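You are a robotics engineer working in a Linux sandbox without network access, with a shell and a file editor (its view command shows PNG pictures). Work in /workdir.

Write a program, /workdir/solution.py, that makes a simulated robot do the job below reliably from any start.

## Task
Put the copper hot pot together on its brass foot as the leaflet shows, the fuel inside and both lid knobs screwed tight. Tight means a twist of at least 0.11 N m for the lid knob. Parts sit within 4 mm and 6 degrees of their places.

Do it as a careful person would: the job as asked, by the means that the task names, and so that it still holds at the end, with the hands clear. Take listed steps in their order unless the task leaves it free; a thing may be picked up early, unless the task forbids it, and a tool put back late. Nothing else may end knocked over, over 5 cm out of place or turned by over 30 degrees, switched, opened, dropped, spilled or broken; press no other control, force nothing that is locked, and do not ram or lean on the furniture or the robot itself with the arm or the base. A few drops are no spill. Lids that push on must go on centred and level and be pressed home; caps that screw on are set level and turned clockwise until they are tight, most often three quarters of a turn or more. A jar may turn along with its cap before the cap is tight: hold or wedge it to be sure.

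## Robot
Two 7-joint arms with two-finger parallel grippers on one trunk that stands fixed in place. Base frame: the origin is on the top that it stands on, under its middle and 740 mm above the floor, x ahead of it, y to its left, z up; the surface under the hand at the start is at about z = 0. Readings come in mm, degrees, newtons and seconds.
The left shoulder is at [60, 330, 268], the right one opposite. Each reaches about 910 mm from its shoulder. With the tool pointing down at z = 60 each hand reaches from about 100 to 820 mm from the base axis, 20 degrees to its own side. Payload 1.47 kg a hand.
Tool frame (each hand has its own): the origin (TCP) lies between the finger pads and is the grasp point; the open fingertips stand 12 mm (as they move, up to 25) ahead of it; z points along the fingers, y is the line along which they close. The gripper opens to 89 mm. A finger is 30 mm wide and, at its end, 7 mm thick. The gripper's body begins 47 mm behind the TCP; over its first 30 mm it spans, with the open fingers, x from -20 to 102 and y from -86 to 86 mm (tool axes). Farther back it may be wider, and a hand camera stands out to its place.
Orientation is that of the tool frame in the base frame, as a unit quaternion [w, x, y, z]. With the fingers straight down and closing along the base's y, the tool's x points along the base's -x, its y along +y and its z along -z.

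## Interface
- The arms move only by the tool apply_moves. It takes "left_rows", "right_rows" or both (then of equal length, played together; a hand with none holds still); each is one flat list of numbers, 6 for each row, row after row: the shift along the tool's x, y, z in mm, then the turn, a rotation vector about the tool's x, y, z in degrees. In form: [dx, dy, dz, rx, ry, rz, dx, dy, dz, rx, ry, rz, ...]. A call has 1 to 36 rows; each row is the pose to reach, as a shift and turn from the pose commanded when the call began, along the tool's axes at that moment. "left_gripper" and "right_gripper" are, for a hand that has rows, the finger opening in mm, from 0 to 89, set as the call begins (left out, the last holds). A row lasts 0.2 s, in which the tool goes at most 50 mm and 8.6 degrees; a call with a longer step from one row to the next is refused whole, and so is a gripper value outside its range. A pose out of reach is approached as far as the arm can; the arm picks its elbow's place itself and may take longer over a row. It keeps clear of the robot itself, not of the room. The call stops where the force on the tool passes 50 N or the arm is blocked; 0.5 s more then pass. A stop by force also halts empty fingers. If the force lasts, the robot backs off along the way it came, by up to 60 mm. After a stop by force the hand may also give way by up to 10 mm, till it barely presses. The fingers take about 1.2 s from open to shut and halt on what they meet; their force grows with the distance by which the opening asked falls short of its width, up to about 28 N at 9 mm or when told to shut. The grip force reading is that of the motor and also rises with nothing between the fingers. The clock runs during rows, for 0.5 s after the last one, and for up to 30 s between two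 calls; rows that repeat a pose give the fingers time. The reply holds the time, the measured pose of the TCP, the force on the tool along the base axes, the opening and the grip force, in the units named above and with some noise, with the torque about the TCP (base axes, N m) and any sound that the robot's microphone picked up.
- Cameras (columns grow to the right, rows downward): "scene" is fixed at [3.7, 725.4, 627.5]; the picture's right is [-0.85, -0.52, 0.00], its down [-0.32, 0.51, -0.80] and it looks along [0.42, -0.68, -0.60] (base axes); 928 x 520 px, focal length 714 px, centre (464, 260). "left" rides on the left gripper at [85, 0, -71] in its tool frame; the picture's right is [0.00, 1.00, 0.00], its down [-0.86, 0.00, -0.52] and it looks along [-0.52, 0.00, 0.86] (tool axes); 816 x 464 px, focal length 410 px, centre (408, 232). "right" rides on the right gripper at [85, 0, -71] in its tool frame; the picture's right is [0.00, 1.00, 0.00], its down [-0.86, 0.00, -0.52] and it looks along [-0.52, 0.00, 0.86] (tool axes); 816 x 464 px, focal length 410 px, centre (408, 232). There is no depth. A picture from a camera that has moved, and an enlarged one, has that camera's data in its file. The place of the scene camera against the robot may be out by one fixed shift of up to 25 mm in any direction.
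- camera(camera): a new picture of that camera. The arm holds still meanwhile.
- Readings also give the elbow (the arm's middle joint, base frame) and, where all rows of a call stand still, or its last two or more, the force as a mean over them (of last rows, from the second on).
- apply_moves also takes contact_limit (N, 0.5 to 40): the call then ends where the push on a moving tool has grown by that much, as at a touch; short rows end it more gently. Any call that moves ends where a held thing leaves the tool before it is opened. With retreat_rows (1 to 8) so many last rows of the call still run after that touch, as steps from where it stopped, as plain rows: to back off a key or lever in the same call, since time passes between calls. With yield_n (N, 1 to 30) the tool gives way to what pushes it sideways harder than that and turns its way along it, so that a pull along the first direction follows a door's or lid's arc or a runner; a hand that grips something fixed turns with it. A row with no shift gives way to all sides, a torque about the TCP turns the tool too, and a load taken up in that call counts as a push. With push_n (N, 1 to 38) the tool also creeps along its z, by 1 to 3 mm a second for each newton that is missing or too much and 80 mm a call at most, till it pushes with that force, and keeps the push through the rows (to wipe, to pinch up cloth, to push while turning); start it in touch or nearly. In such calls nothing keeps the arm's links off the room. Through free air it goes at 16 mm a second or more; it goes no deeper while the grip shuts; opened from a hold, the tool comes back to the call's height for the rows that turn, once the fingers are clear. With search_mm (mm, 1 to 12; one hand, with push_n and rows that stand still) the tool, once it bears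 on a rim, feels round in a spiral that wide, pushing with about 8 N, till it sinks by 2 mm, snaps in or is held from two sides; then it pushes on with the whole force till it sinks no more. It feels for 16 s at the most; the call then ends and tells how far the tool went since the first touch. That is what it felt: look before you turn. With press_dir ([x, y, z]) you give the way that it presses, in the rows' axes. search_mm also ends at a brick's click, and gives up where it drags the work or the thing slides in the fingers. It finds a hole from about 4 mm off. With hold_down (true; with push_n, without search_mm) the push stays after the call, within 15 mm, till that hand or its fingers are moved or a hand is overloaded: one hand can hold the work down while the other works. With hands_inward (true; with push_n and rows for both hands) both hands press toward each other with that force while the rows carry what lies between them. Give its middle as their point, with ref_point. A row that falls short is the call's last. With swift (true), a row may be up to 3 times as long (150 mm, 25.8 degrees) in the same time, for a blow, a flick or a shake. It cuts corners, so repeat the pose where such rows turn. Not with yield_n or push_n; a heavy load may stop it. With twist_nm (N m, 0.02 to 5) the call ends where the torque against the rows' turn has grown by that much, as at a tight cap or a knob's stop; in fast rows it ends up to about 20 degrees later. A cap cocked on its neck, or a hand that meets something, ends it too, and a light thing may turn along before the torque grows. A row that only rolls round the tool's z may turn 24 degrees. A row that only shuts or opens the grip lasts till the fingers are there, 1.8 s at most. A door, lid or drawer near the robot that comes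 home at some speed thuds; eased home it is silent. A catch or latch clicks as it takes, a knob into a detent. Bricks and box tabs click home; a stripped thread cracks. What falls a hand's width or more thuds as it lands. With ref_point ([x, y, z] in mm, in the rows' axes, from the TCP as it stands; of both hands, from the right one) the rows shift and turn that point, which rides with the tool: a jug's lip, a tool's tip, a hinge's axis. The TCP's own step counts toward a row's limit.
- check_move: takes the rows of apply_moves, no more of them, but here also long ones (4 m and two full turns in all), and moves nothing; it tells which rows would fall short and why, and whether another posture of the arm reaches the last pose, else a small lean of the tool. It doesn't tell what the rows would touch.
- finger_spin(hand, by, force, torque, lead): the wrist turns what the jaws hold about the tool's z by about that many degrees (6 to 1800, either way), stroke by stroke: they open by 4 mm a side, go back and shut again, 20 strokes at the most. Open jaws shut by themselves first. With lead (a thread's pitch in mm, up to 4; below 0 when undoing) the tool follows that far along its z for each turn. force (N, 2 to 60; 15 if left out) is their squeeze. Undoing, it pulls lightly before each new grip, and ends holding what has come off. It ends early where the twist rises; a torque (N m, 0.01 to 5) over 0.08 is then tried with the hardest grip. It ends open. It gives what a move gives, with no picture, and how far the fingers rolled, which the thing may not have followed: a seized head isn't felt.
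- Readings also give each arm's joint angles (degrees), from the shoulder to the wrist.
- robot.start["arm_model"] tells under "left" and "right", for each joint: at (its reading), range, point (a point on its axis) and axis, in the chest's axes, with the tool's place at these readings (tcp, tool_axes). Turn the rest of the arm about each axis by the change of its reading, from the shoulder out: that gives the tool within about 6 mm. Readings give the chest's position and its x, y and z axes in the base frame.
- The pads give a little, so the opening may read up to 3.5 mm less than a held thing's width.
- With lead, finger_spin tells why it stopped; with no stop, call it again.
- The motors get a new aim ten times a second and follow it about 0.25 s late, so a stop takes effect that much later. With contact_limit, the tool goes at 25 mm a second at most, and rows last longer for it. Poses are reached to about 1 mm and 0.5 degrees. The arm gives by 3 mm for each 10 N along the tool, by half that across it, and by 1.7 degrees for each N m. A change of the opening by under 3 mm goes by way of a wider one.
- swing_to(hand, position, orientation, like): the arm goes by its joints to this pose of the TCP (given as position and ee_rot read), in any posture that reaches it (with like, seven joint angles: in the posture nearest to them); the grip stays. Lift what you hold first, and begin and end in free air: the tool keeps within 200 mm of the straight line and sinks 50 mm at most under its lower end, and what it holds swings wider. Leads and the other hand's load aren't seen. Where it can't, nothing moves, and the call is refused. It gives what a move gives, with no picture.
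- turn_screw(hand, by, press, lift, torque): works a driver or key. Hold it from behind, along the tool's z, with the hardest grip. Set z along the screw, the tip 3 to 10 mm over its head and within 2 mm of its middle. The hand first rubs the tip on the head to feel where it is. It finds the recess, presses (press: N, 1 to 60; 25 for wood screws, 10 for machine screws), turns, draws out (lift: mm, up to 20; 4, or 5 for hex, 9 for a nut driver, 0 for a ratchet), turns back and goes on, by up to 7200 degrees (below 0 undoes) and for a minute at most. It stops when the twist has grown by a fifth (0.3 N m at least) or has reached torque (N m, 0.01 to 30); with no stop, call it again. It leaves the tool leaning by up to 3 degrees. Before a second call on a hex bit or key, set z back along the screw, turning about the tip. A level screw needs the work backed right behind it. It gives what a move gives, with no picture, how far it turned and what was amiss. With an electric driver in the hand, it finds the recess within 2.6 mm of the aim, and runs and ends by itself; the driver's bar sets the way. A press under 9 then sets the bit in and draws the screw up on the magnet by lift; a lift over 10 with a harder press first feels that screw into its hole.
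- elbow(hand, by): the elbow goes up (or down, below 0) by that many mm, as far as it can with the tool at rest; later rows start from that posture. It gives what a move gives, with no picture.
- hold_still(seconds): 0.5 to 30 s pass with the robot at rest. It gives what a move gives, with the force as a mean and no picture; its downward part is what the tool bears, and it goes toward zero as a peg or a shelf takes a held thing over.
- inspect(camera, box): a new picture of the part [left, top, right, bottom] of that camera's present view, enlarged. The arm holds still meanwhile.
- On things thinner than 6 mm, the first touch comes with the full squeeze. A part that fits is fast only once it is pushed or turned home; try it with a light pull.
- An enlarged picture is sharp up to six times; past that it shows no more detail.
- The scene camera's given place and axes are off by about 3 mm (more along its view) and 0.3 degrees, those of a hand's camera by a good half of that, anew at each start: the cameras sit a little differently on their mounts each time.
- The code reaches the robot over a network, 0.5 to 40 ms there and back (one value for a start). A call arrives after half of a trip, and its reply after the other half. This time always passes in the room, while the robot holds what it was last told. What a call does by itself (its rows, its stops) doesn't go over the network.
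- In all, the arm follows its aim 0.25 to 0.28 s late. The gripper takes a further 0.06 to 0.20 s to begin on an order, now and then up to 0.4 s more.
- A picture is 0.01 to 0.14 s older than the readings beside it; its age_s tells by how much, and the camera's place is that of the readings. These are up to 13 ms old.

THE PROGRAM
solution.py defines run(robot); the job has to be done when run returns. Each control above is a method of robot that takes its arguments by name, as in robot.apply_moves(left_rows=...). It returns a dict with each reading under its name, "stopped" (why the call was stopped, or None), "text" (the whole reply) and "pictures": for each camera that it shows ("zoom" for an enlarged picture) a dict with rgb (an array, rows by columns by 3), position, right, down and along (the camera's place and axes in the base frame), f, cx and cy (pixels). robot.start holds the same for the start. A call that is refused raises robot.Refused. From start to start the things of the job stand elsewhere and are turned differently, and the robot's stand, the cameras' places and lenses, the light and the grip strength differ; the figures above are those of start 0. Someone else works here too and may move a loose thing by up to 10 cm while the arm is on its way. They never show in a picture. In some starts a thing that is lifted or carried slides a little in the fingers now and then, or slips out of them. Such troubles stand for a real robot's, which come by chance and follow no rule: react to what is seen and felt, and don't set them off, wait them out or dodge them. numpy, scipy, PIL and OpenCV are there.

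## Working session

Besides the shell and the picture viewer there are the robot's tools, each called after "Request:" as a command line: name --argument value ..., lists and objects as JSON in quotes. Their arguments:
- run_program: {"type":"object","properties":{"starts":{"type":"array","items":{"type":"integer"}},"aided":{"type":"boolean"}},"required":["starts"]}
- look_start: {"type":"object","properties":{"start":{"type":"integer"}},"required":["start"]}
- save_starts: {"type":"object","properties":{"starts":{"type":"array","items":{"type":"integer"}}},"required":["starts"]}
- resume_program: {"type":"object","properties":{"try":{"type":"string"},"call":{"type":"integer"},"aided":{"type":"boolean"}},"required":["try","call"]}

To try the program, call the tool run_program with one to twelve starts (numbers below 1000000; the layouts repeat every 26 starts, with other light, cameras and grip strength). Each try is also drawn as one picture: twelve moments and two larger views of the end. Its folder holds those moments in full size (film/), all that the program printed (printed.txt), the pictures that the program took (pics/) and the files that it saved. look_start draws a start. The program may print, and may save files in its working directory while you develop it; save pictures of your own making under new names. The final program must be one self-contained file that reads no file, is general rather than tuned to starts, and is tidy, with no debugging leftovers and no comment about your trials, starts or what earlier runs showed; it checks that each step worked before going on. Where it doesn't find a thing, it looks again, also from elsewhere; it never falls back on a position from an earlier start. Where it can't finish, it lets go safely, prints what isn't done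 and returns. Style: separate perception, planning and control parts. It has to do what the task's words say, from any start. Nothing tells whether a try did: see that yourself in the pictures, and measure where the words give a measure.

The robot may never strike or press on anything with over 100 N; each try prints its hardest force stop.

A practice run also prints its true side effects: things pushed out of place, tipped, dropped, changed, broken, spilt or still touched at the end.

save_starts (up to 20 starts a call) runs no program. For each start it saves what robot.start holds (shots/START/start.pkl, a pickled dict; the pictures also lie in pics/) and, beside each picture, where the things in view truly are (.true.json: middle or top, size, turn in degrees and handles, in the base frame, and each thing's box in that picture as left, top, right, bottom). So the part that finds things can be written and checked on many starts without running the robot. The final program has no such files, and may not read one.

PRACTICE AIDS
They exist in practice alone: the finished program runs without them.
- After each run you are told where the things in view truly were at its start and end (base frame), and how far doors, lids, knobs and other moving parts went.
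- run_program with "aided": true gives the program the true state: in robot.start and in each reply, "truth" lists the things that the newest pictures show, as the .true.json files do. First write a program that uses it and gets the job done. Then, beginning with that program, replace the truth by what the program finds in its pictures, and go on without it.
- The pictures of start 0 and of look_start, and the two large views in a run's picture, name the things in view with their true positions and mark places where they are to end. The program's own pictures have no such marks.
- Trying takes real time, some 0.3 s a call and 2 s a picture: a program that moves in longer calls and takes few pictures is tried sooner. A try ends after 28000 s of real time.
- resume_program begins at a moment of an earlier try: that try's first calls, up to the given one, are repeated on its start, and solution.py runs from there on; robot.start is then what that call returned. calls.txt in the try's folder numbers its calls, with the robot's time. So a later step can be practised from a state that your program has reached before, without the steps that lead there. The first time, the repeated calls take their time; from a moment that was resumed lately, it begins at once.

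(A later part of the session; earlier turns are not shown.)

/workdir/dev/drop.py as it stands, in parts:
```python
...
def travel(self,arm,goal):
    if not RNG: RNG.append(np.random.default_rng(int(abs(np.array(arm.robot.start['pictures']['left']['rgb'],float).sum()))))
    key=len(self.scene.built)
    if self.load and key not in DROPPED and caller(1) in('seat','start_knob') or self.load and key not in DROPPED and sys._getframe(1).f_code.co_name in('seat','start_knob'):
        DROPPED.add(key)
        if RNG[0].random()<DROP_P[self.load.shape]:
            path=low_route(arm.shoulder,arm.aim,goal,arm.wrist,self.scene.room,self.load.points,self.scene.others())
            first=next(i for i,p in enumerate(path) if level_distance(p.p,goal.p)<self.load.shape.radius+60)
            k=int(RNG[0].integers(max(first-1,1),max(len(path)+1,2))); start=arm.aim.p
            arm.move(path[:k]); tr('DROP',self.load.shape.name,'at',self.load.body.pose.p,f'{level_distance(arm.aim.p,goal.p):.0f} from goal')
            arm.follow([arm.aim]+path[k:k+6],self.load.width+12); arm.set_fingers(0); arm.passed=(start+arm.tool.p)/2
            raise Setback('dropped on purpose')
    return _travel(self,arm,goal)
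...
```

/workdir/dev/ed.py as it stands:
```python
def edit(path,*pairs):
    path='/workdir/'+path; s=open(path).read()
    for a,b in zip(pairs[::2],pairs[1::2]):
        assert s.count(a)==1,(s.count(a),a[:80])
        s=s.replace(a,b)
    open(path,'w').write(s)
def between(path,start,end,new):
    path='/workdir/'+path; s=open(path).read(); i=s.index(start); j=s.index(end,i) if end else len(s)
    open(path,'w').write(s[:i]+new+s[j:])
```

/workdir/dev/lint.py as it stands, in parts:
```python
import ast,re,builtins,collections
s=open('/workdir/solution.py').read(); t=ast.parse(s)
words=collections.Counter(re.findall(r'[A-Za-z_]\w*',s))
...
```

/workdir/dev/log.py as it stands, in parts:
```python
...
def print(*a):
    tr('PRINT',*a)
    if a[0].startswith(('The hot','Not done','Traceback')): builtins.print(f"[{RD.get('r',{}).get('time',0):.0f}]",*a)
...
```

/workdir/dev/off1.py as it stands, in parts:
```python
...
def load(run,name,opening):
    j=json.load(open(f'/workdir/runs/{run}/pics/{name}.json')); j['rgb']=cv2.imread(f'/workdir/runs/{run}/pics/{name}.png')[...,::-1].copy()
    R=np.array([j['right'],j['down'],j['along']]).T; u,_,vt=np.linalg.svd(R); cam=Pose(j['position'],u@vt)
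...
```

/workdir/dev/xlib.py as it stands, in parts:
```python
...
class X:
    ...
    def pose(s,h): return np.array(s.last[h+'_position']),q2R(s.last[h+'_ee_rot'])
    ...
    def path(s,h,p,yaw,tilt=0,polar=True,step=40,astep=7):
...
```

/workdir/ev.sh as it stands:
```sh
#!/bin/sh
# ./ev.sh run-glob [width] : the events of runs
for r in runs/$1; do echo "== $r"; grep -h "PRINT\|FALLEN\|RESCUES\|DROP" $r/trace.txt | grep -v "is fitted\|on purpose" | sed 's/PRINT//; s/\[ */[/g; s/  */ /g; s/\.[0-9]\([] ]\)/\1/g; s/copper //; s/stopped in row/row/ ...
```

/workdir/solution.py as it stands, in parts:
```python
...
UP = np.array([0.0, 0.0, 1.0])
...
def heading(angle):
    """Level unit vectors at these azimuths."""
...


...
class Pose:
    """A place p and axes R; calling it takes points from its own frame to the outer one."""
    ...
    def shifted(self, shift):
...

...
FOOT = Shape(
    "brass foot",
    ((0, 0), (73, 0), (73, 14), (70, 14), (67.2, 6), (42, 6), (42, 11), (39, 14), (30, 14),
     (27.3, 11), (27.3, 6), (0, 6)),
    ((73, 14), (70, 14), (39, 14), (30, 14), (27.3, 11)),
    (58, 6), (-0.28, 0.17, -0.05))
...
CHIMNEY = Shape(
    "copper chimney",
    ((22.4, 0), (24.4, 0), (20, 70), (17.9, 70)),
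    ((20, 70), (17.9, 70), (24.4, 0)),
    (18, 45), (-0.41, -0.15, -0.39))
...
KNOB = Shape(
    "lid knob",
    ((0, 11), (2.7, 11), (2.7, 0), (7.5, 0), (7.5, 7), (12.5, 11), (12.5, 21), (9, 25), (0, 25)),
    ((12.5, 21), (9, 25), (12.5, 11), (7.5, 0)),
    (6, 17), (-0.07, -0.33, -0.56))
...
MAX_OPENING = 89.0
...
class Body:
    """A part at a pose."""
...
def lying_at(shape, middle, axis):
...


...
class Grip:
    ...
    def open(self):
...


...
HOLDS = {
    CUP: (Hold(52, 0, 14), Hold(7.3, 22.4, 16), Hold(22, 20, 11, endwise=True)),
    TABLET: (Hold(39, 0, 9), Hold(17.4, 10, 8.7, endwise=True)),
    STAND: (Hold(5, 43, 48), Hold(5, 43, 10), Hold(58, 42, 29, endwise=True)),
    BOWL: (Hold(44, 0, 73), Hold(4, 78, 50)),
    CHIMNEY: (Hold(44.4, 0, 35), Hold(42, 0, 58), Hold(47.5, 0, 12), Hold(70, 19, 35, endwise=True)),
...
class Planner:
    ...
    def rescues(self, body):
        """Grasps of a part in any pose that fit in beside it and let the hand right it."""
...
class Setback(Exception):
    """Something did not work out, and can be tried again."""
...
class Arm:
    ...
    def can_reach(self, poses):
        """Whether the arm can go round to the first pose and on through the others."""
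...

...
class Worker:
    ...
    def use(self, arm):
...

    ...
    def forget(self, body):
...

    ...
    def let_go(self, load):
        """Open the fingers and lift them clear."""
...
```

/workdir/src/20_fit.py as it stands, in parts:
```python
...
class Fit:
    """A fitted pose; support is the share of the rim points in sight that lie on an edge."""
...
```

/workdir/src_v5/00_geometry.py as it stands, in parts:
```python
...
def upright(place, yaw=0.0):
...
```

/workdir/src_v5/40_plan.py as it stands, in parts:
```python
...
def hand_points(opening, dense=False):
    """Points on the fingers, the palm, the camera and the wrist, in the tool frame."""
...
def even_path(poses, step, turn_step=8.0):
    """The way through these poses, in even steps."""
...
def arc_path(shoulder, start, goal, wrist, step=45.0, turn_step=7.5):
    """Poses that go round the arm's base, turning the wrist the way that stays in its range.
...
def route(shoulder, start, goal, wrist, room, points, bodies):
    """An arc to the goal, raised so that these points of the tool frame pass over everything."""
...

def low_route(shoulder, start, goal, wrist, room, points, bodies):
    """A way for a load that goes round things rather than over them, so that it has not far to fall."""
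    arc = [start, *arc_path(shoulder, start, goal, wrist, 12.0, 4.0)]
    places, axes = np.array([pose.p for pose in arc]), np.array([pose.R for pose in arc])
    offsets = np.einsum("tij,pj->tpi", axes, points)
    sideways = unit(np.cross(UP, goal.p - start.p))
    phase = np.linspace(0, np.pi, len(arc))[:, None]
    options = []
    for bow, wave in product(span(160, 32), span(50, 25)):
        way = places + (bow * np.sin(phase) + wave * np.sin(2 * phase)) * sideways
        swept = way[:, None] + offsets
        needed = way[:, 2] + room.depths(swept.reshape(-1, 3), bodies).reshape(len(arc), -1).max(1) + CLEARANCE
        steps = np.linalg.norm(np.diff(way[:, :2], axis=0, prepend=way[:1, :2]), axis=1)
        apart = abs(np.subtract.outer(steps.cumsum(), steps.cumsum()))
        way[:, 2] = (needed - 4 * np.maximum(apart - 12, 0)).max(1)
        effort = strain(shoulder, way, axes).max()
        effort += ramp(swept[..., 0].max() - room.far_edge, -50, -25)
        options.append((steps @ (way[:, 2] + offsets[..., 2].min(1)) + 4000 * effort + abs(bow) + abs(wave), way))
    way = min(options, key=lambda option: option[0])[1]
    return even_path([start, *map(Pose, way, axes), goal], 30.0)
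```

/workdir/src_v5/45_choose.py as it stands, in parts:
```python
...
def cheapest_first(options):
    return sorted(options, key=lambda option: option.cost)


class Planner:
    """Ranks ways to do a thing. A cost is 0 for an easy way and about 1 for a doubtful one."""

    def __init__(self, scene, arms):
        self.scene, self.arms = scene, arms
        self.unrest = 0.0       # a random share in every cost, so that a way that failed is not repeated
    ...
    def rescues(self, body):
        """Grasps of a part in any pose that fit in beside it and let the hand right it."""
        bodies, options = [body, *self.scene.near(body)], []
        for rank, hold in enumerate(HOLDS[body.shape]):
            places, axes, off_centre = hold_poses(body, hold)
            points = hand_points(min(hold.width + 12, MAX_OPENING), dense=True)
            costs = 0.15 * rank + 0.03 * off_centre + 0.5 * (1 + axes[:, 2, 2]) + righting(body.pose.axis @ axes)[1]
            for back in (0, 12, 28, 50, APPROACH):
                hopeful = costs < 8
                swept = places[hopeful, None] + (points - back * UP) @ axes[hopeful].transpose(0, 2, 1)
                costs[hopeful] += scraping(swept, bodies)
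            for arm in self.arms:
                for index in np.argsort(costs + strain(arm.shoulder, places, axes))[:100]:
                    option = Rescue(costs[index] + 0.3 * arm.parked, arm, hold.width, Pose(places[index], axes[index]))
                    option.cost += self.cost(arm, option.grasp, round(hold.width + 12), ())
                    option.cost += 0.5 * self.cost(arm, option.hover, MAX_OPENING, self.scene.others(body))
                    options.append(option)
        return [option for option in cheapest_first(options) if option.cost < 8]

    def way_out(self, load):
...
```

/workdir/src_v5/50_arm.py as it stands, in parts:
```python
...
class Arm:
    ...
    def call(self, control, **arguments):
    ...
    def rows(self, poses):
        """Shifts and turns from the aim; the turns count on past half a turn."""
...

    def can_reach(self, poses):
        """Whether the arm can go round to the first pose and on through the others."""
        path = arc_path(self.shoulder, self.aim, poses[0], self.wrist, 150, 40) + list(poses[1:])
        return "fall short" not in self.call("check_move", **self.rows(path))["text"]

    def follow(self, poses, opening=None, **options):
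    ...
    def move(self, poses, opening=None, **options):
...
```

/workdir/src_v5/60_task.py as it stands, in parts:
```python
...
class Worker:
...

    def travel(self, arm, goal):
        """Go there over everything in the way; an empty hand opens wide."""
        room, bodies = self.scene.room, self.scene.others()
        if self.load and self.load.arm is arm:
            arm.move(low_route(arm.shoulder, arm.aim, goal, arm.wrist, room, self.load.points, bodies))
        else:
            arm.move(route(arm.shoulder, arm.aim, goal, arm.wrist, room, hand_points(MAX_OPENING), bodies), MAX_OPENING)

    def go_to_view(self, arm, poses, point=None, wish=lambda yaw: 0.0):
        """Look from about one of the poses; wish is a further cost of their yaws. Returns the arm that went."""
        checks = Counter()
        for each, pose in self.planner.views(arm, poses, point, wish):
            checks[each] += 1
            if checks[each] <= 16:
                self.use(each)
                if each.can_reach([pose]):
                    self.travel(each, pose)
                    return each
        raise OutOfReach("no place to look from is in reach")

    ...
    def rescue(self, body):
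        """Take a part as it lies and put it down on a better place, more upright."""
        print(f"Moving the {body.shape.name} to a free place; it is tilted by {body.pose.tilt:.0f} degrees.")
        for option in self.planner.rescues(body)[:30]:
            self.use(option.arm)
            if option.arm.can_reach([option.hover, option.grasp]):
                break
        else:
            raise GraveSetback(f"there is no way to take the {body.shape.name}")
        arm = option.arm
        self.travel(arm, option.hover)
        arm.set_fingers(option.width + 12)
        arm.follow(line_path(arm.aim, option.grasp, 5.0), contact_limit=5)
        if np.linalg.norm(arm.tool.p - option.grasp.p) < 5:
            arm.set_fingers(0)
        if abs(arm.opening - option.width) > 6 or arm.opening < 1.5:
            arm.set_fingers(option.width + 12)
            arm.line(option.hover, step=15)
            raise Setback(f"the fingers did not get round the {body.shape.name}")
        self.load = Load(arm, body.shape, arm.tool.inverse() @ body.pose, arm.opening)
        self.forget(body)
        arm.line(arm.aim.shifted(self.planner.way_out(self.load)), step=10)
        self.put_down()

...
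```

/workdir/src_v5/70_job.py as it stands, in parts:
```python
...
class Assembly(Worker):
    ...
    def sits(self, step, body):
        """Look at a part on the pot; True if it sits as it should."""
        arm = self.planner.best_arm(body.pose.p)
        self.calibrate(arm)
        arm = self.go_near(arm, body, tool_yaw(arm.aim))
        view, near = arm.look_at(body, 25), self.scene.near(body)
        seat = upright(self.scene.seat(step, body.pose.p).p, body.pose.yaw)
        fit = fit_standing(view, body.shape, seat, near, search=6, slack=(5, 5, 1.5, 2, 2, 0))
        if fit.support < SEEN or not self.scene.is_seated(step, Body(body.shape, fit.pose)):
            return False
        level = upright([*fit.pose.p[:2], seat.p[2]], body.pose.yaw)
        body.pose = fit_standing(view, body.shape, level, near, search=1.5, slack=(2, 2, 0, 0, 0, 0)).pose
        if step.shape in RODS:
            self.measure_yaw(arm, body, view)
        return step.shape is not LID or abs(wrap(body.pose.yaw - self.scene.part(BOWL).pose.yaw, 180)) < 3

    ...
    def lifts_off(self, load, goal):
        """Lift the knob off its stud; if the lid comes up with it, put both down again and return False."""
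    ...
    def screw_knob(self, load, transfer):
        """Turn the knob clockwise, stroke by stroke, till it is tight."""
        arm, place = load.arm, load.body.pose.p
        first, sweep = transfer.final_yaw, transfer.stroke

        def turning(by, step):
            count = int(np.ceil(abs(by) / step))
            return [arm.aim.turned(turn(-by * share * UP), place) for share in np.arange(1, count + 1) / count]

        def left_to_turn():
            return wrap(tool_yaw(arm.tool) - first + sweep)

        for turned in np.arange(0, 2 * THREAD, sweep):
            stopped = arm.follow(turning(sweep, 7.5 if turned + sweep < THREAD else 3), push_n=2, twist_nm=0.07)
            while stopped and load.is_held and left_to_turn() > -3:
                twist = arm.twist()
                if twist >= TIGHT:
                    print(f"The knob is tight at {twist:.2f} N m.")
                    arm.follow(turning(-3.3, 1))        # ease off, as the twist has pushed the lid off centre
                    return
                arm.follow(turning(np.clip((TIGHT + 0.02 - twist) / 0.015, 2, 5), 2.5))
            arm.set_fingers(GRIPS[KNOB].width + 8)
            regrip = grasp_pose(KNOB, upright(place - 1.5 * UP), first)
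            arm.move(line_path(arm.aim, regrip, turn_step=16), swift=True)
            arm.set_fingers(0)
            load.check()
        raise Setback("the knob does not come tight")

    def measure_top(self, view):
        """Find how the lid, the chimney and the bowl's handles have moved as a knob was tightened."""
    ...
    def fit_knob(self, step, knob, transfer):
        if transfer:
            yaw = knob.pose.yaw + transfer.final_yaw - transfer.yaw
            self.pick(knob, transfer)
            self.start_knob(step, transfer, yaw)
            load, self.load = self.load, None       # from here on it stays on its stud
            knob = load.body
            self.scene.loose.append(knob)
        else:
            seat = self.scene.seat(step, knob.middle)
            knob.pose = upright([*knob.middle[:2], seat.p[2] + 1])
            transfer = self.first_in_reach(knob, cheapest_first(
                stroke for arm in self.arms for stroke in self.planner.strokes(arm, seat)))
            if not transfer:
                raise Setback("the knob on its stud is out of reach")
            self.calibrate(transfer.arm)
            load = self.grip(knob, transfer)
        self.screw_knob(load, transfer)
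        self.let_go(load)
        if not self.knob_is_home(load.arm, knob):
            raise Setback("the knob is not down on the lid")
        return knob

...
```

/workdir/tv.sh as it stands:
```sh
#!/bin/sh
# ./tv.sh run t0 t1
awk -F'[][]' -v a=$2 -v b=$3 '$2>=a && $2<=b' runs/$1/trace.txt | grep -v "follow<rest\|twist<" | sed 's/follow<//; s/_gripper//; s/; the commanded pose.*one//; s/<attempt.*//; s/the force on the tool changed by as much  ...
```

View /workdir/v/a.png

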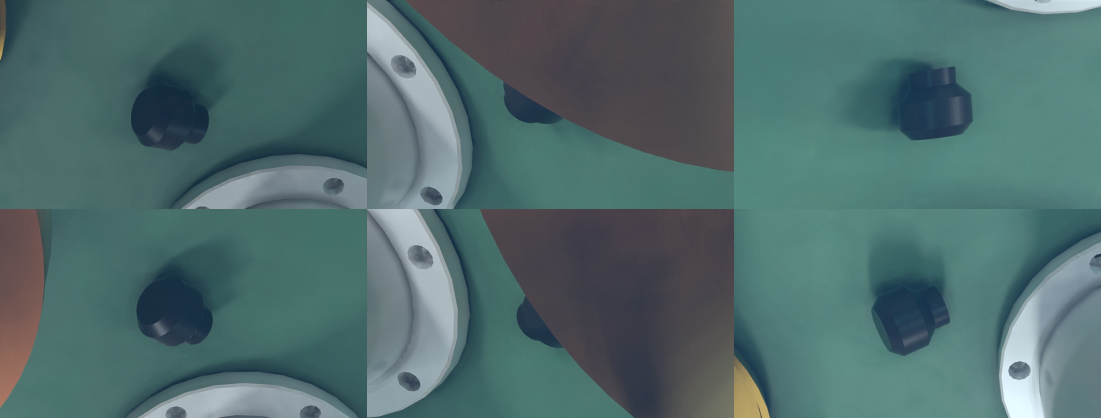

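```bash
cd /workdir && python3 - <<'E'
import sys; sys.path.insert(0,'dev')
from ed import *
edit('src/70_job.py','''        """Turn the knob clockwise, stroke by stroke, till it is tight."""''','''        """Turn the knob clockwise, stroke by stroke, till it is tight; False if it only spins."""''',
"""        # ease off, as the twist has pushed the lid off centre
                    return
""","""        # ease off, as the twist has pushed the lid off centre
                    return True
""",
"""        raise Setback("the knob does not come tight")

    def measure_top""","""        return False

    def measure_top""",
"""        self.screw_knob(load, transfer)
        self.let_go(load)
""","""        if not self.screw_knob(load, transfer):
            if self.lifts_off(load, load.arm.aim.shifted(20 * UP)):
                self.load = load
                self.forget(knob)
            raise Setback("the knob does not come tight")
        self.let_go(load)
""")
E
cat > dev/probe2.py <<'E'


def run(robot):
    job=Assembly(robot); sc=job.scene
    sc.room.heights=np.zeros_like(sc.room.heights)
    F=pickle.load(open('/workdir/runs/028_start2019/fallen.pkl','rb'))[6]
    shapes={s.name:s for s in HOLDS}|{FOOT.name:FOOT}
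    knob=Body(KNOB,Pose(F[6],F[7])); pot=[Body(shapes[n],Pose(p,R)) for n,p,R in F[4]]
    cases=[('knob',knob,pot)]
    for a in (0,180):
        for by in (0,90): cases.append((f'chim{a+by}',lying_at(CHIMNEY,np.array([112.,-239,23]) if not by else np.array([172.,-300,23]),heading(-30+a+by*1.5)-0.06*UP),[]))
    for name,body,others in cases:
        sc.built=others; sc.loose=[body]
        opts=job.planner.rescues(body); ok=[]
        for arm in job.arms:
            mine=[(k,o) for k,o in enumerate(opts) if o.arm is arm][:60]
            if not mine: continue
            sc.room.heights+=130; job.use(arm); sc.room.heights-=130
            ok+=[(k,arm.name[0],round(o.cost,1),round(np.degrees(np.arccos(-o.grasp.R[2,2]))),o.width) for k,o in mine if arm.can_reach([o.hover,o.grasp])]
        builtins.print(name,len(opts),round(opts[0].cost,1) if opts else None,len(ok),[(a,b,float(c),d,e) for a,b,c,d,e in sorted(ok)[:8]])
E
./build.sh log probe2; sed -i 's#/workdir/runs/028_start2019/fallen.pkl#PKL#' solution.py; python3 - <<'E'
import pickle,numpy as np
F=pickle.load(open('/workdir/runs/028_start2019/fallen.pkl','rb'))[6]
lit=repr([None]*4+[[(n,p.tolist(),R.tolist()) for n,p,R in F[4]],None,F[6].tolist(),F[7].tolist()])
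s=open('/workdir/solution.py').read().replace("pickle.load(open('PKL','rb'))[6]",lit); open('/workdir/solution.py','w').write(s)
E
```

```text
(no output)
```

Request:
run_program --starts '[2019]' --aided true

```text
start 2019: the program ran to its end; ended at 13 s after 526 calls; force stops 0; side effects: none; picture: runs/029_start2019/film.png
truly, at the start (base frame, mm): brass foot middle [287.0, 362.0, 7.0], turned -85.0 degrees; fuel cup middle [365.0, 228.0, 11.0], turned 173.0 degrees; fuel tablet middle [425.0, 500.0, 9.0], turned 173.0 degrees; vented stand middle [316.0, 605.0, 29.0], turned -127.0 degrees; copper bowl middle [138.0, 562.0, 38.0], turned -176.0 degrees; copper chimney middle [475.0, 310.0, 35.0], turned 91.0 degrees; ring lid middle [189.0, 159.0, 16.0], turned 89.0 degrees; brass damper middle [342.0, 104.0, 16.0], turned 13.0 degrees; lid knob middle [324.0, 24.0, 13.0], turned 134.0 degrees; lid knob middle [391.0, 42.0, 13.0], turned 151.0 degrees; slotted divider middle [346.0, -86.0, 37.0], turned 0.0 degrees; slotted divider middle [346.0, -122.0, 37.0], turned 0.0 degrees; slotted divider middle [346.0, -156.0, 37.0], turned 0.0 degrees; divider rack middle [346.0, -139.0, 14.0], turned -90.0 degrees; copper pot leaflet middle [627.0, 368.0, 133.0], turned -92.0 degrees; slotted divider middle [346.0, -192.0, 37.0], turned 0.0 degrees
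truly, at the end (base frame, mm): brass foot middle [287.0, 362.0, 7.0], turned -85.0 degrees; fuel cup middle [365.0, 228.0, 11.0], turned 173.0 degrees; fuel tablet middle [425.0, 500.0, 9.0], turned 173.0 degrees; vented stand middle [316.0, 605.0, 29.0], turned -127.0 degrees; copper bowl middle [138.0, 562.0, 38.0], turned -176.0 degrees; copper chimney middle [475.0, 310.0, 35.0], turned 91.0 degrees; ring lid middle [189.0, 159.0, 16.0], turned 89.0 degrees; brass damper middle [342.0, 104.0, 16.0], turned 13.0 degrees; lid knob middle [324.0, 24.0, 13.0], turned 134.0 degrees; lid knob middle [391.0, 42.0, 13.0], turned 151.0 degrees; slotted divider middle [346.0, -86.0, 37.0], turned 0.0 degrees; slotted divider middle [346.0, -122.0, 37.0], turned 0.0 degrees; slotted divider middle [346.0, -156.0, 37.0], turned 0.0 degrees; divider rack middle [346.0, -139.0, 14.0], turned -90.0 degrees; copper pot leaflet middle [627.0, 368.0, 133.0], turned -92.0 degrees; slotted divider middle [346.0, -192.0, 37.0], turned 0.0 degrees
knob 46 4.7 0 []
chim0 798 1.7 24 [(25, 'r', 2.6, 30, 70), (28, 'r', 2.6, 30, 70), (30, 'r', 2.6, 30, 70), (32, 'r', 2.7, 30, 70), (34, 'r', 2.7, 30, 70), (39, 'r', 2.7, 30, 70), (41, 'r', 2.7, 30, 70), (42, 'r', 2.7, 30, 70)]
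chim90 799 1.4 5 [(34, 'r', 2.3, 44, 42), (49, 'r', 2.5, 30, 70), (50, 'r', 2.5, 30, 70), (53, 'r', 2.5, 30, 70), (59, 'r', 2.5, 30, 70)]
chim180 799 1.7 24 [(26, 'r', 2.6, 30, 70), (28, 'r', 2.6, 30, 70), (30, 'r', 2.6, 30, 70), (33, 'r', 2.7, 30, 70), (35, 'r', 2.7, 30, 70), (40, 'r', 2.7, 30, 70), (41, 'r', 2.7, 30, 70), (43, 'r', 2.7, 30, 70)]
chim270 779 1.4 4 [(49, 'r', 2.5, 30, 70), (50, 'r', 2.5, 30, 70), (52, 'r', 2.5, 30, 70), (58, 'r', 2.5, 30, 70)]
```

```bash
cd /workdir && ./tv.sh 028_start2019 55 75 230 | cut -c1-200 | head -12; ./tv.sh 028_start2019 385 450 200 | grep "fit_yaw\|SITS\|PRINT" | sed 's/guess.*\] yaw/yaw/' | cut -c1-120; ./ev.sh '028_start202[02]' 130 | grep -v "hot pot is\|RESCUES\|Moving" | uniq | head -40
```

```text
[ 61.4] mv r 36 {'right': 89.0} -> [371.7 14.4 307.1] yaw 106 J7 58 w 89.1 F [-0.2, 0.6, -0.3] Tz -0.01 move<travel<travel J [ 46 -3 1 107 0 75 -58]
[ 64.7] mv r 14 {'right': 89.0} -> [159.8 162.9 149.7] yaw 180 J7 99 w 89.1 F [0.6, 0.1, -0.2] Tz 0.01 move<travel<travel J [ 66 11 12 116 -3 52 -99]
[ 65.5] look 9 look_at<calibrate<carry_on
[ 65.5] fit_standing 9 ring lid guess [190.5 162.5 0. ] -> [190.6 159.1 0.1] yaw 0.0 tilt 0.0 sup 0.94 n 325
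[ 67.1] mv r 36 {'right': 89.0} -> [162.3 158.3 153.4] yaw 166 J7 86 w 89.1 F [-0.1, -0.6, 0.4] Tz -0.03 SHORT move<travel<travel J [ 66 10 11 117 -2 52 -85]
[ 67.1] PRINT Setback: the arm fell short.
[ 67.9] mv r 4 {} -> [162.1 158.5 155.4] yaw 166 J7 86 w 89.1 F [0.1, -0.5, 0.7] Tz 0.0 SHORT free_hands<build<run J [ 66 10 11 116 -2 53 -85]
[ 68.6] mv r 33 {'right': 89.0} -> [162.1 158.6 155.4] yaw 166 J7 86 w 89.1 F [-0.7, -0.3, -0.6] Tz -0.01 SHORT move<travel<travel J [ 66 10 11 116 -2 53 -85]
[ 394.5] SITS vented stand True [ 1.8 -0.8 6. ] yaw -29.9
[ 400.0] fit_yaw 47 copper bowl yaw -139.8 tilt 0.0 sup 0.50 n 18
[ 404.9] fit_yaw 48 copper bowl yaw -140.7 tilt 0.0 sup 0.40 n 48
[ 410.9] fit_yaw 49 copper bowl yaw -153.5 tilt 0.0 sup 0.27 n 48
[ 415.6] fit_yaw 50 copper bowl yaw -135.2 tilt 0.0 sup 0.32 n 38
[ 420.1] PRINT Setback: the fittings of the copper bowl cannot be made out.
[ 428.8] SITS vented stand True [ 2. -1.4 6. ] yaw -29.9
[ 435.1] fit_yaw 55 copper bowl yaw -140.1 tilt 0.0 sup 0.48 n 48
[ 438.6] fit_yaw 56 copper bowl yaw -140.2 tilt 0.0 sup 0.54 n 48
== runs/028_start2020
[100] Setback: row 3 (left hand): the held thing left the tool.
[211] DROP bowl at [262 207 78] 11 from goal
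[247] FALLEN 0 [35, 36, 37] bowl at [75 354 37] reach 64 -> [73 348 80] tilt 104 sup 0.14 cpu 11 truth [([256.0, 197.0, 94], 0)]
[285] FALLEN 1 [39, 40, 41, 42] bowl at [257 197 32. ] reach 170 -> [256. 196 93] tilt 0 sup 0.79 cpu 30 truth [([256.0, 197.0, 94
[327] FALLEN 2 [43, 44, 45] bowl at [256. 196 93] reach 64 -> [256. 196 93] tilt 0 sup 0.78 cpu 23 truth [([256.0, 197.0, 94], 0)]
[380] DROP chimney at [357 147 146] 113 from goal
[620] The knob is tight at 0.30 N m.
[770] The knob is tight at 0.19 N m.
[844] Setback: row 9 (right hand): the held thing left the tool.
== runs/028_start2022
[98] Setback: row 9 (left hand): the held thing left the tool.
[150] DROP fuel tablet at [287 427 44] 39 from goal
[187] FALLEN 0 [26, 27, 28, 29] fuel tablet at [247 420 14. ] reach 109 -> [289 428 24] tilt 39 sup 0.74 cpu 9 truth [([290.0, 428
[208] FALLEN 1 [30, 31, 32] fuel tablet at [289 428 24] reach 28 -> [290 428 24] tilt 40 sup 0.90 cpu 8 truth [([290.0, 428.0, 25]
[285] DROP vented stand at [341 467. 30] 98 from goal
[311] FALLEN 2 [42, 43, 44] vented stand at [354 492. 29. ] reach 47 -> [347 462 36] tilt 10 sup 0.93 cpu 7 truth [([348.0, 463.0,
[355] Setback: the vented stand is no longer under the hand.
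[369] The vented stand is not where it was.
[426] DROP bowl at [205 459. 80] 57 from goal
[457] FALLEN 3 [64, 65, 66] bowl at [81 363. 37] reach 64 -> [71 351 77] tilt 102 sup 0.10 cpu 18 truth [([188.0, 472.0, 70], 50)]
[488] FALLEN 4 [67, 68, 69] bowl at [174 487. 37] reach 64 -> [188 472 69] tilt 50 sup 0.77 cpu 23 truth [([188.0, 472.0, 70], 50)
[532] Setback: row 16 (left hand): the held thing left the tool.
[600] DROP chimney at [302 384 146] 66 from goal
[645] FALLEN 5 [83, 84, 85, 86] chimney at [247 420 65] reach 131 -> [285 395 133] tilt 38 sup 0.77 cpu 43 truth [([285.0, 396.0, 
[687] FALLEN 6 [87, 88, 89] chimney at [285 395 133] reach 41 -> [285 395 133. ] tilt 37 sup 0.83 cpu 13 truth [([285.0, 396.0, 13
[938] The knob is tight at 0.19 N m.
[1113] The knob is tight at 0.19 N m.
[1157] Setback: row 12 (left hand): the held thing left the tool.
[1189] Setback: row 2 (left hand): the held thing left the tool.
```

```bash
cd /workdir && ./tv.sh 028_start2020 606 622 200 | sed 's/ J \[.*//' | cut -c1-150 | tail -9; grep -h "is tight at" runs/02[4678]*/printed.txt runs/02[678]*/trace.txt | sed 's/.*tight at //; s/ N m.*//' | sort | uniq -c | tr '\n' ' '
```

```text
[ 609.0] TWIST 0.120
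[ 609.9] mv l 2 {} -> [289.2 253.8 151.1] yaw 62 J7 71 w 25.0 F [1.8, -2.1, 0.2] Tz 0.17 screw_knob<fit_knob<fit
[ 612.9] TWIST 0.163
[ 613.7] mv l 1 {} -> [289.2 253.2 151.1] yaw 60 J7 70 w 25.0 F [1.5, 0.0, 0.2] Tz 0.19 screw_knob<fit_knob<fit
[ 616.6] TWIST 0.168
[ 617.5] mv l 1 {} -> [289.5 253.2 151.1] yaw 58 J7 68 w 25.0 F [4.0, -2.9, 0.2] Tz 0.31 screw_knob<fit_knob<fit
[ 620.5] TWIST 0.300
[ 620.5] PRINT The knob is tight at 0.30 N m.
[ 621.8] mv l 4 {} -> [289. 253.1 151. ] yaw 61 J7 70 w 25.0 F [-1.7, 0.2, 0.4] Tz -0.08 screw_knob<fit_knob<fit
```

```bash
cd /workdir && python3 - <<'E'
import sys; sys.path.insert(0,'dev')
from ed import *
edit('src/45_choose.py',"""        return [option for option in cheapest_first(options) if option.cost < 8]
""","""        return in_turns([option for option in cheapest_first(options) if option.cost < 8][:120])
""","""    return sorted(options, key=lambda option: option.cost)

""","""    return sorted(options, key=lambda option: option.cost)


def in_turns(ranked):
    \"\"\"The options with those of about equal cost gathered by arm, so that the arms seldom change over.\"\"\"
    return sorted(ranked, key=lambda option: (int(option.cost - ranked[0].cost), option.arm is not ranked[0].arm))

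""")
edit('src/60_task.py',"self.planner.rescues(body)[:30]:","self.planner.rescues(body):")
E
cat > dev/beside.py <<'E'


_fy=fit_yaw; DONE=[]
def fit_yaw(view,body,rod,others=(),search=90.0):
    r=_fy(view,body,rod,others,search)
    if search==4 and len(DONE) in (0,2):
        r=Fit(r.pose@upright([0,0,0],8 if DONE else -7),1.0,22); tr('PRINT stud misjudged on purpose')
    if search==4: DONE.append(1)
    return r
E
./build.sh log beside
```

```text
(no output)
```

Request:
run_program --starts '[2023]' --aided true

```text
start 2023: the program ran to its end; ended at 1348 s after 918 calls; force stops 0; side effects: none; picture: runs/030_start2023/film.png
truly, at the start (base frame, mm): brass foot middle [223.0, 73.0, 7.0], turned -119.0 degrees; fuel cup middle [431.0, 235.0, 11.0], turned 162.0 degrees; fuel tablet middle [410.0, 68.0, 9.0], turned -123.0 degrees; vented stand middle [434.0, 382.0, 29.0], turned -90.0 degrees; copper bowl middle [251.0, 277.0, 38.0], turned -176.0 degrees; copper chimney middle [466.0, -62.0, 35.0], turned 101.0 degrees; ring lid middle [245.0, -155.0, 16.0], turned -65.0 degrees; brass damper middle [409.0, -145.0, 16.0], turned -175.0 degrees; lid knob middle [422.0, -338.0, 13.0], turned 68.0 degrees; lid knob middle [431.0, -224.0, 13.0], turned 153.0 degrees; copper pot leaflet middle [638.0, 73.0, 133.0], turned -90.0 degrees; slotted divider middle [346.0, -386.0, 37.0], turned 0.0 degrees; slotted divider middle [346.0, -421.0, 37.0], turned 0.0 degrees; bitter melon ring middle [375.0, 508.0, 13.0], turned 141.0 degrees; slotted divider middle [346.0, -456.0, 37.0], turned 0.0 degrees; divider rack middle [346.0, -439.0, 14.0], turned -90.0 degrees
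truly, at the end (base frame, mm): brass foot middle [223.0, 73.0, 7.0], turned -119.0 degrees; fuel cup middle [222.0, 74.0, 17.0], turned 104.0 degrees; fuel tablet middle [221.0, 71.0, 19.0], turned -136.0 degrees; vented stand middle [222.0, 73.0, 35.0], turned -155.0 degrees; copper bowl middle [221.0, 72.0, 94.0], turned 160.0 degrees; copper chimney middle [222.0, 73.0, 153.0], turned 79.0 degrees; ring lid middle [223.0, 73.0, 122.0], turned -20.0 degrees; brass damper middle [221.0, 74.0, 196.0], turned -130.0 degrees; lid knob middle [162.0, 95.0, 128.0], turned -165.0 degrees; lid knob middle [284.0, 51.0, 128.0], turned -157.0 degrees; pierced corn round middle [229.0, 582.0, 17.0], turned 107.0 degrees; pierced corn round middle [156.0, 582.0, 17.0], turned 90.0 degrees; pierced corn round middle [302.0, 582.0, 17.0], turned 124.0 degrees; pierced lotus slice middle [208.0, 695.0, 12.0], turned 141.0 degrees; bitter melon ring middle [229.0, 508.0, 13.0], turned 107.0 degrees; fish cake tube middle [131.0, 695.0, 17.0], turned 141.0 degrees
[1348] The hot pot is together.
```

```bash
cd /workdir; ./ev.sh '030_*' 130 | grep -v "hot pot is" | uniq | head -40; grep "fit_yaw\|KNOB\|SITS" runs/030_start2023/trace.txt | sed 's/guess.*\] yaw/yaw/; s/tilt.*sup/sup/; s/ cpu.*//; s/  */ /g' | tail -28 | cut -c1-100
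```

```text
== runs/030_start2023
[90] Setback: the fuel cup is no longer under the hand.
[100] The fuel cup is not where it was.
[497] Setback: the knob does not come tight.
[666] The knob is tight at 0.21 N m.
[690] Setback: the arm fell short.
[738] Setback: the arm fell short.
[787] Setback: the arm fell short.
[836] Setback: the arm fell short.
[1095] Setback: the knob does not come tight.
[1273] The knob is tight at 0.18 N m.
[ 254.8] fit_yaw 44 ring lid yaw -14.7 sup 1.00 n 21
[ 267.3] fit_yaw 45 ring lid yaw -14.6 sup 0.72 n 43
[ 267.3] SITS ring lid True [ -0.8 0.4 106.5] yaw -14.6
[ 289.4] fit_yaw 49 ring lid yaw -14.9 sup 0.73 n 22
[ 513.0] fit_yaw 52 ring lid yaw -14.2 sup 0.73 n 44
[ 513.0] SITS ring lid True [ -1.8 1.9 106.3] yaw -14.2
[ 530.5] fit_yaw 56 ring lid yaw -14.1 sup 0.64 n 22
[ 673.7] fit_yaw 58 copper bowl yaw -16.5 sup 0.46 n 48
[ 673.7] KNOB True lid [ -2.3 3.4 106.3] twist 1.4 r 64.7 z 8.5
[ 722.5] fit_yaw 63 copper bowl yaw -15.6 sup 0.58 n 48
[ 722.5] KNOB True lid [ -2.7 3.5 106.3] twist 0.5 r 64.6 z 8.3
[ 770.2] fit_yaw 68 copper bowl yaw -13.8 sup 0.31 n 48
[ 770.2] KNOB True lid [ -2.2 3.2 106.3] twist 0.5 r 64.6 z 8.5
[ 819.4] fit_yaw 73 copper bowl yaw -16.9 sup 0.56 n 48
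[ 819.4] KNOB True lid [ -2.5 3.3 106.3] twist 1.6 r 64.9 z 8.8
[ 868.4] fit_yaw 78 copper bowl yaw -16.8 sup 0.44 n 48
[ 868.4] KNOB True lid [ -2.3 2.9 106.3] twist 1.8 r 64.5 z 8.2
[ 888.0] fit_yaw 82 ring lid yaw -15.0 sup 0.82 n 22
[1116.4] fit_yaw 86 copper bowl yaw -15.7 sup 0.52 n 48
[1116.4] KNOB True lid [ -2.4 3.1 106.3] twist -0.5 r 64.4 z 8.2
[1136.0] fit_yaw 90 ring lid yaw -16.1 sup 0.86 n 22
[1280.8] fit_yaw 92 copper bowl yaw -20.6 sup 0.52 n 48
[1280.8] KNOB True lid [ -4.6 -0.5 106.3] twist 1.6 r 64.8 z 8.8
[1301.2] fit_yaw 95 copper bowl yaw -20.2 sup 0.65 n 48
[1301.2] KNOB True lid [ -2.7 -0.3 106.3] twist 1.2 r 64.6 z 8.7
[1315.9] fit_yaw 98 copper bowl yaw -21.1 sup 0.25 n 48
[1315.9] KNOB True lid [ 0.7 1.1 106.4] twist 0.4 r 64.4 z 8.3
[1342.2] SITS brass damper True [ -0.8 1.1 180.4] yaw 45.1
```

```bash
cd /workdir && ./tv.sh 030_start2023 674 745 260 | grep -v "fit_\|look " | sed 's/F \[.*Tz [^ ]*//' | cut -c1-190 | head -40;  ./tv.sh 030_start2023 868 890 260 | grep -v "fit_\|look " | sed 's/F \[.*Tz [^ ]*//' | cut -c1-190 | head -12
```

```text
[ 677.1] mv r 7 {'right': 89.0} -> [404.5 25. 116.4] yaw -30 J7 -81 w 89.0  move<travel<go_to_view J [ 25 13 20 120 -6 47 80]
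[ 679.2] mv r 3 {'right': 41.0} -> [391.1 33.5 60.7] yaw -30 J7 -85 w 40.7  move<line<grip J [ 28 19 19 123 -10 38 85]
[ 682.1] mv r 7 {'contact_limit': 4} -> [390.6 29.8 34.9] yaw -30 J7 -86 w 40.7  lower<grip<pick J [ 29 22 18 124 -12 34 86]
[ 683.5] mv r 1 {'right': 0.0} -> [390.7 29.9 34.9] yaw -30 J7 -86 w 24.6  set_fingers<grip<pick J [ 29 22 18 123 -11 35 86]
[ 684.4] mv r 2 {} -> [391. 30.1 51.8] yaw -30 J7 -85 w 24.6  move<line<rise J [ 28 20 19 123 -10 37 85]
[ 690.3] mv r 32 {} -> [230.3 198. 160.9] yaw 161 J7 66 w 24.6  SHORT move<travel<start_knob J [ 20 35 63 100 -35 65 -65]
[ 690.3] PRINT Setback: the arm fell short.
[ 694.3] mv r 16 {} -> [401.8 65. 51.5] yaw 120 J7 47 w 24.6  move<travel<put_down J [ 5 34 47 114 -35 46 -46]
[ 697.1] mv r 15 {'contact_limit': 4} -> [400.6 63.1 35.1] yaw 120 J7 45 w 24.6  stopped in row 11 (right hand): TOUCH; the commanded pose now lies on the row's line, as far along as the too
[ 698.3] mv r 1 {'right': 38.6} -> [399.1 62.9 34.8] yaw 120 J7 45 w 38.3  set_fingers<let_go<release J [ 6 36 45 115 -37 44 -45]
[ 699.4] mv r 3 {} -> [398.5 61.9 58.9] yaw 120 J7 47 w 38.3  move<line<rise J [ 4 33 48 115 -34 46 -47]
[ 700.8] mv r 4 {} -> [401.4 62. 119.5] yaw 120 J7 52 w 38.3  free_hands<build<run J [ 0 26 54 113 -27 53 -51]
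[ 707.1] mv r 29 {'right': 89.0} -> [ 227.2 -615.5 328.6] yaw -8 J7 54 w 89.1  move<travel<park J [-66 -29 5 127 2 81 -54]
[ 713.7] mv r 29 {'right': 89.0} -> [ 68.2 113.9 264.4] yaw 165 J7 98 w 89.1  move<travel<go_to_view J [ 5 -26 71 116 26 74 -97]
[ 714.4] check r row 1: the arm would meet the other arm; short by 10.0 mm and 8.0 degrees; another posture
[ 714.4] check r row 1: the arm would meet the other arm; short by 9.0 mm and 6.0 degrees; another posture 
[ 714.4] check r row 1: the arm would meet the other arm; short by 13.0 mm and 10.0 degrees; another postur
[ 714.4] check r row 1: the arm would meet the other arm; short by 16.0 mm and 11.0 degrees; another postur
[ 714.4] check r row 1: the arm would meet the other arm; short by 7.0 mm and 6.0 degrees; another posture 
[ 721.8] mv r 27 {'right': 89.0} -> [350.1 39.4 324.3] yaw -15 J7 -33 w 89.1  move<travel<go_to_view J [-52 -47 71 100 44 96 32]
[ 722.5] KNOB True lid [ -2.7 3.5 106.3] twist 0.5 r 64.6 z 8.3
[ 722.5] plan lid knob [400.6 63.3 0. ] ('right', 'cost 0.02 best 0.02 yaw 15 lean 0.0 final 205 stroke 80', array([157.1, 92.6, 115.8])) 240
[ 726.6] mv r 7 {'right': 89.0} -> [415.1 70.2 119.7] yaw 15 J7 2 w 89.1  move<travel<go_to_view J [-70 -53 101 106 56 71 -2]
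[ 728.8] mv r 3 {'right': 41.0} -> [398.6 61.9 62.1] yaw 15 J7 5 w 40.4  move<line<grip J [-68 -55 105 112 61 64 -4]
[ 731.8] mv r 7 {'contact_limit': 4} -> [399. 62.1 36.2] yaw 15 J7 6 w 40.4  lower<grip<pick J [-70 -57 109 112 64 62 -5]
[ 733.2] mv r 1 {'right': 0.0} -> [398.9 62.2 36.3] yaw 15 J7 6 w 24.7  set_fingers<grip<pick J [-70 -57 109 112 64 62 -5]
[ 734.1] mv r 2 {} -> [399.4 62.3 52.5] yaw 15 J7 5 w 24.7  move<line<rise J [-69 -56 107 112 62 64 -4]
[ 738.8] mv r 25 {} -> [227. 186.3 183.1] yaw 157 J7 106 w 24.7  SHORT move<travel<start_knob J [ -54 -31 115 102 30 66 -105]
[ 738.8] PRINT Setback: the arm fell short.
[ 743.3] mv r 18 {} -> [432.8 36. 51. ] yaw 165 J7 149 w 24.7  move<travel<put_down J [ -85 -39 125 113 43 49 -149]
[ 868.4] KNOB True lid [ -2.3 2.9 106.3] twist 1.8 r 64.5 z 8.2
[ 868.4] plan lid knob [415.3 -7.3 0. ] ('right', 'cost 0.53 best 0.53 yaw 60 lean 0.0 final 205 stroke 80', array([157.5, 92.1, 115.8])) 240
[ 873.9] mv r 14 {'right': 89.0} -> [421.6 0.7 117.8] yaw 60 J7 53 w 88.8  move<travel<go_to_view J [-67 -45 99 117 51 64 -52]
[ 876.2] mv r 3 {'right': 41.0} -> [416. -10.7 60.7] yaw 60 J7 57 w 41.2  move<line<grip J [-70 -47 106 121 57 58 -56]
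[ 879.1] mv r 7 {'contact_limit': 4} -> [414.8 -7. 36.6] yaw 60 J7 58 w 41.2  lower<grip<pick J [-72 -50 109 121 60 56 -57]
[ 880.5] mv r 1 {'right': 0.0} -> [414.8 -7. 36.6] yaw 60 J7 58 w 25.1  set_fingers<grip<pick J [-72 -50 109 121 60 56 -57]
[ 881.4] mv r 2 {} -> [415.6 -6.9 52.4] yaw 60 J7 57 w 25.1  move<line<rise J [-70 -49 107 121 58 57 -56]
[ 887.3] mv r 25 {} -> [158.5 91.3 176.3] yaw 205 J7 118 w 25.1  move<travel<start_knob J [ -29 11 108 129 -13 54 -118]
[ 888.0] PRINT stud misjudged on purpose
[ 889.5] mv r 1 {} -> [154.2 83.2 165.4] yaw 205 J7 115 w 25.1  move<line<settle J [ -31 13 111 133 -16 52 -115]
```

```bash
cd /workdir && python3 - <<'E'
import sys; sys.path.insert(0,'dev')
from ed import *
edit('src/40_plan.py','''def low_route(shoulder, start, goal, wrist, room, points, bodies):
    """A way for a load that goes round things rather than over them, so that it has not far to fall."""''',
'''def low_routes(shoulder, start, goal, wrist, room, points, bodies):
    """Ways for a load, best first: round things rather than over them, so that it has not far to fall."""''',
"""    way = min(options, key=lambda option: option[0])[1]
    return even_path([start, *map(Pose, way, axes), goal], 30.0)
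""","""    for _, way in sorted(options, key=lambda option: option[0])[:len(options) // 2]:
        yield even_path([start, *map(Pose, way, axes), goal], 30.0)
""")
edit('src/50_arm.py','''    def can_reach(self, poses):
        """Whether the arm can go round to the first pose and on through the others."""
        path = arc_path(self.shoulder, self.aim, poses[0], self.wrist, 150, 40) + list(poses[1:])
        return "fall short" not in self.call("check_move", **self.rows(path))["text"]
''','''    def can_follow(self, path):
        every = len(path) // 16 + 1
        return "fall short" not in self.call("check_move", **self.rows(path[(len(path) - 1) % every::every]))["text"]

    def can_reach(self, poses):
        """Whether the arm can go round to the first pose and on through the others."""
        return self.can_follow(arc_path(self.shoulder, self.aim, poses[0], self.wrist, 150, 40) + list(poses[1:]))
''')
between('src/60_task.py','''        room, bodies = self.scene.room, self.scene.others()
        if self.load and''','''    def go_to_view''','''        loaded = self.load and self.load.arm is arm
        points = self.load.points if loaded else hand_points(MAX_OPENING)
        trip = (arm.shoulder, arm.aim, goal, arm.wrist, self.scene.room, points, self.scene.others())
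        if loaded:
            arm.move(next(filter(arm.can_follow, low_routes(*trip)), None) or route(*trip))
        else:
            arm.move(route(*trip), MAX_OPENING)

''')
edit('dev/drop.py',"path=low_route(arm.shoulder,arm.aim,goal,arm.wrist,self.scene.room,self.load.points,self.scene.others())","path=next(low_routes(arm.shoulder,arm.aim,goal,arm.wrist,self.scene.room,self.load.points,self.scene.others()))")
E
./build.sh; python3 dev/lint.py; awk 'length>120' solution.py; grep -h "fell short" runs/02[0-7]*/trace.txt | wc -l; grep -h "SHORT" runs/02[0-7]*/trace.txt | sed 's/.*SHORT//; s/ J .*//' | sort | uniq -c | sort -rn | head
```

```text
once: ['__matmul__', '__call__']
undefined: set()
go_to_view unused {'yaw'}
attrs never read: set()
methods never used: []
2325 lines
12
     13  follow<move<travel<go_to_view
      5  follow<move<travel<travel
      4  follow<free_hands<build<run
      2  follow<move<travel<park
      1  follow<centre_tablet<fit<carry_on
```

```bash
cd /workdir && grep -c "SHORT.*go_to_view" runs/0[23]*/trace.txt | grep -v ":0"; grep -h "SHORT.*go_to_view" runs/02[3-8]*/trace.txt | sed 's/F \[.*Tz [^ ]*//; s/  */ /g' | cut -c1-150 | head
```

```text
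runs/020_start124/trace.txt:5
runs/023_start1007/trace.txt:1
runs/023_start1011/trace.txt:2
runs/023_start1013/trace.txt:1
runs/026_start2008/trace.txt:4
[ 573.7] mv l 8 {'left_gripper': 89.0} -> [ 238.9 -152.9 211.9] yaw 225 J7 -45 w 88.3 SHORT follow<move<travel<go_to_view J [ 4 28 75 106 -29 68 -44]
[ 251.4] mv l 10 {'left_gripper': 89.0} -> [ 188.4 -161.5 216.7] yaw 197 J7 -94 w 88.7 SHORT follow<move<travel<go_to_view J [112 10 -39 108 7 63 -93]
[ 456.6] mv l 36 {'left_gripper': 89.0} -> [ 464.2 -189. 308. ] yaw 196 J7 -106 w 88.7 SHORT follow<move<travel<go_to_view J [ 45 56 36 21 -31 106 -10
[ 398.7] mv r 36 {'right_gripper': 89.0} -> [183.3 224.7 234.9] yaw 30 J7 -66 w 88.7 SHORT follow<move<travel<go_to_view J [ 30 32 62 89 -29 75 65]
[ 167.1] mv r 35 {'right_gripper': 89.0} -> [172.4 222.9 215. ] yaw 210 J7 121 w 88.9 SHORT follow<move<travel<go_to_view J [ 44 23 40 94 -16 68 -121]
[ 187.8] mv r 9 {'right_gripper': 89.0} -> [174.2 219. 208.9] yaw 209 J7 121 w 88.9 SHORT follow<move<travel<go_to_view J [ 44 22 39 96 -15 66 -120]
[ 208.3] mv r 9 {'right_gripper': 89.0} -> [172.6 219.2 209.3] yaw 209 J7 120 w 88.9 SHORT follow<move<travel<go_to_view J [ 45 22 39 96 -15 66 -120]
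[ 249.0] mv r 9 {'right_gripper': 89.0} -> [174.1 218.4 209.1] yaw 209 J7 121 w 88.9 SHORT follow<move<travel<go_to_view J [ 45 22 38 96 -15 66 -120]
```

```bash
cd /workdir && python3 - <<'E'
import sys; sys.path.insert(0,'dev')
from ed import *
between('src/60_task.py','''    def travel(self, arm, goal):''','''    def go_to_view''','''    def is_loaded(self, arm):
        return self.load is not None and self.load.arm is arm

    def way(self, arm, goal):
        """A path to the goal that keeps clear of everything; a low one for a load, if the arm can follow it."""
        points = self.load.points if self.is_loaded(arm) else hand_points(MAX_OPENING)
        trip = (arm.shoulder, arm.aim, goal, arm.wrist, self.scene.room, points, self.scene.others())
        low = low_routes(*trip) if self.is_loaded(arm) else ()
        return next(filter(arm.can_follow, low), None) or route(*trip)

    def travel(self, arm, goal):
        arm.move(self.way(arm, goal), None if self.is_loaded(arm) else MAX_OPENING)

''')
edit('src/60_task.py',"if each.can_reach([pose]):\n                    self.travel(each","if each.can_follow(self.way(each, pose)):\n                    self.travel(each")
E
./build.sh; python3 dev/lint.py; awk 'length>120' solution.py; ./build.sh log; rm -rf src_v6; cp -r src src_v6
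```

```text
once: ['__matmul__', '__call__']
undefined: set()
go_to_view unused {'yaw'}
attrs never read: set()
methods never used: []
2328 lines
```

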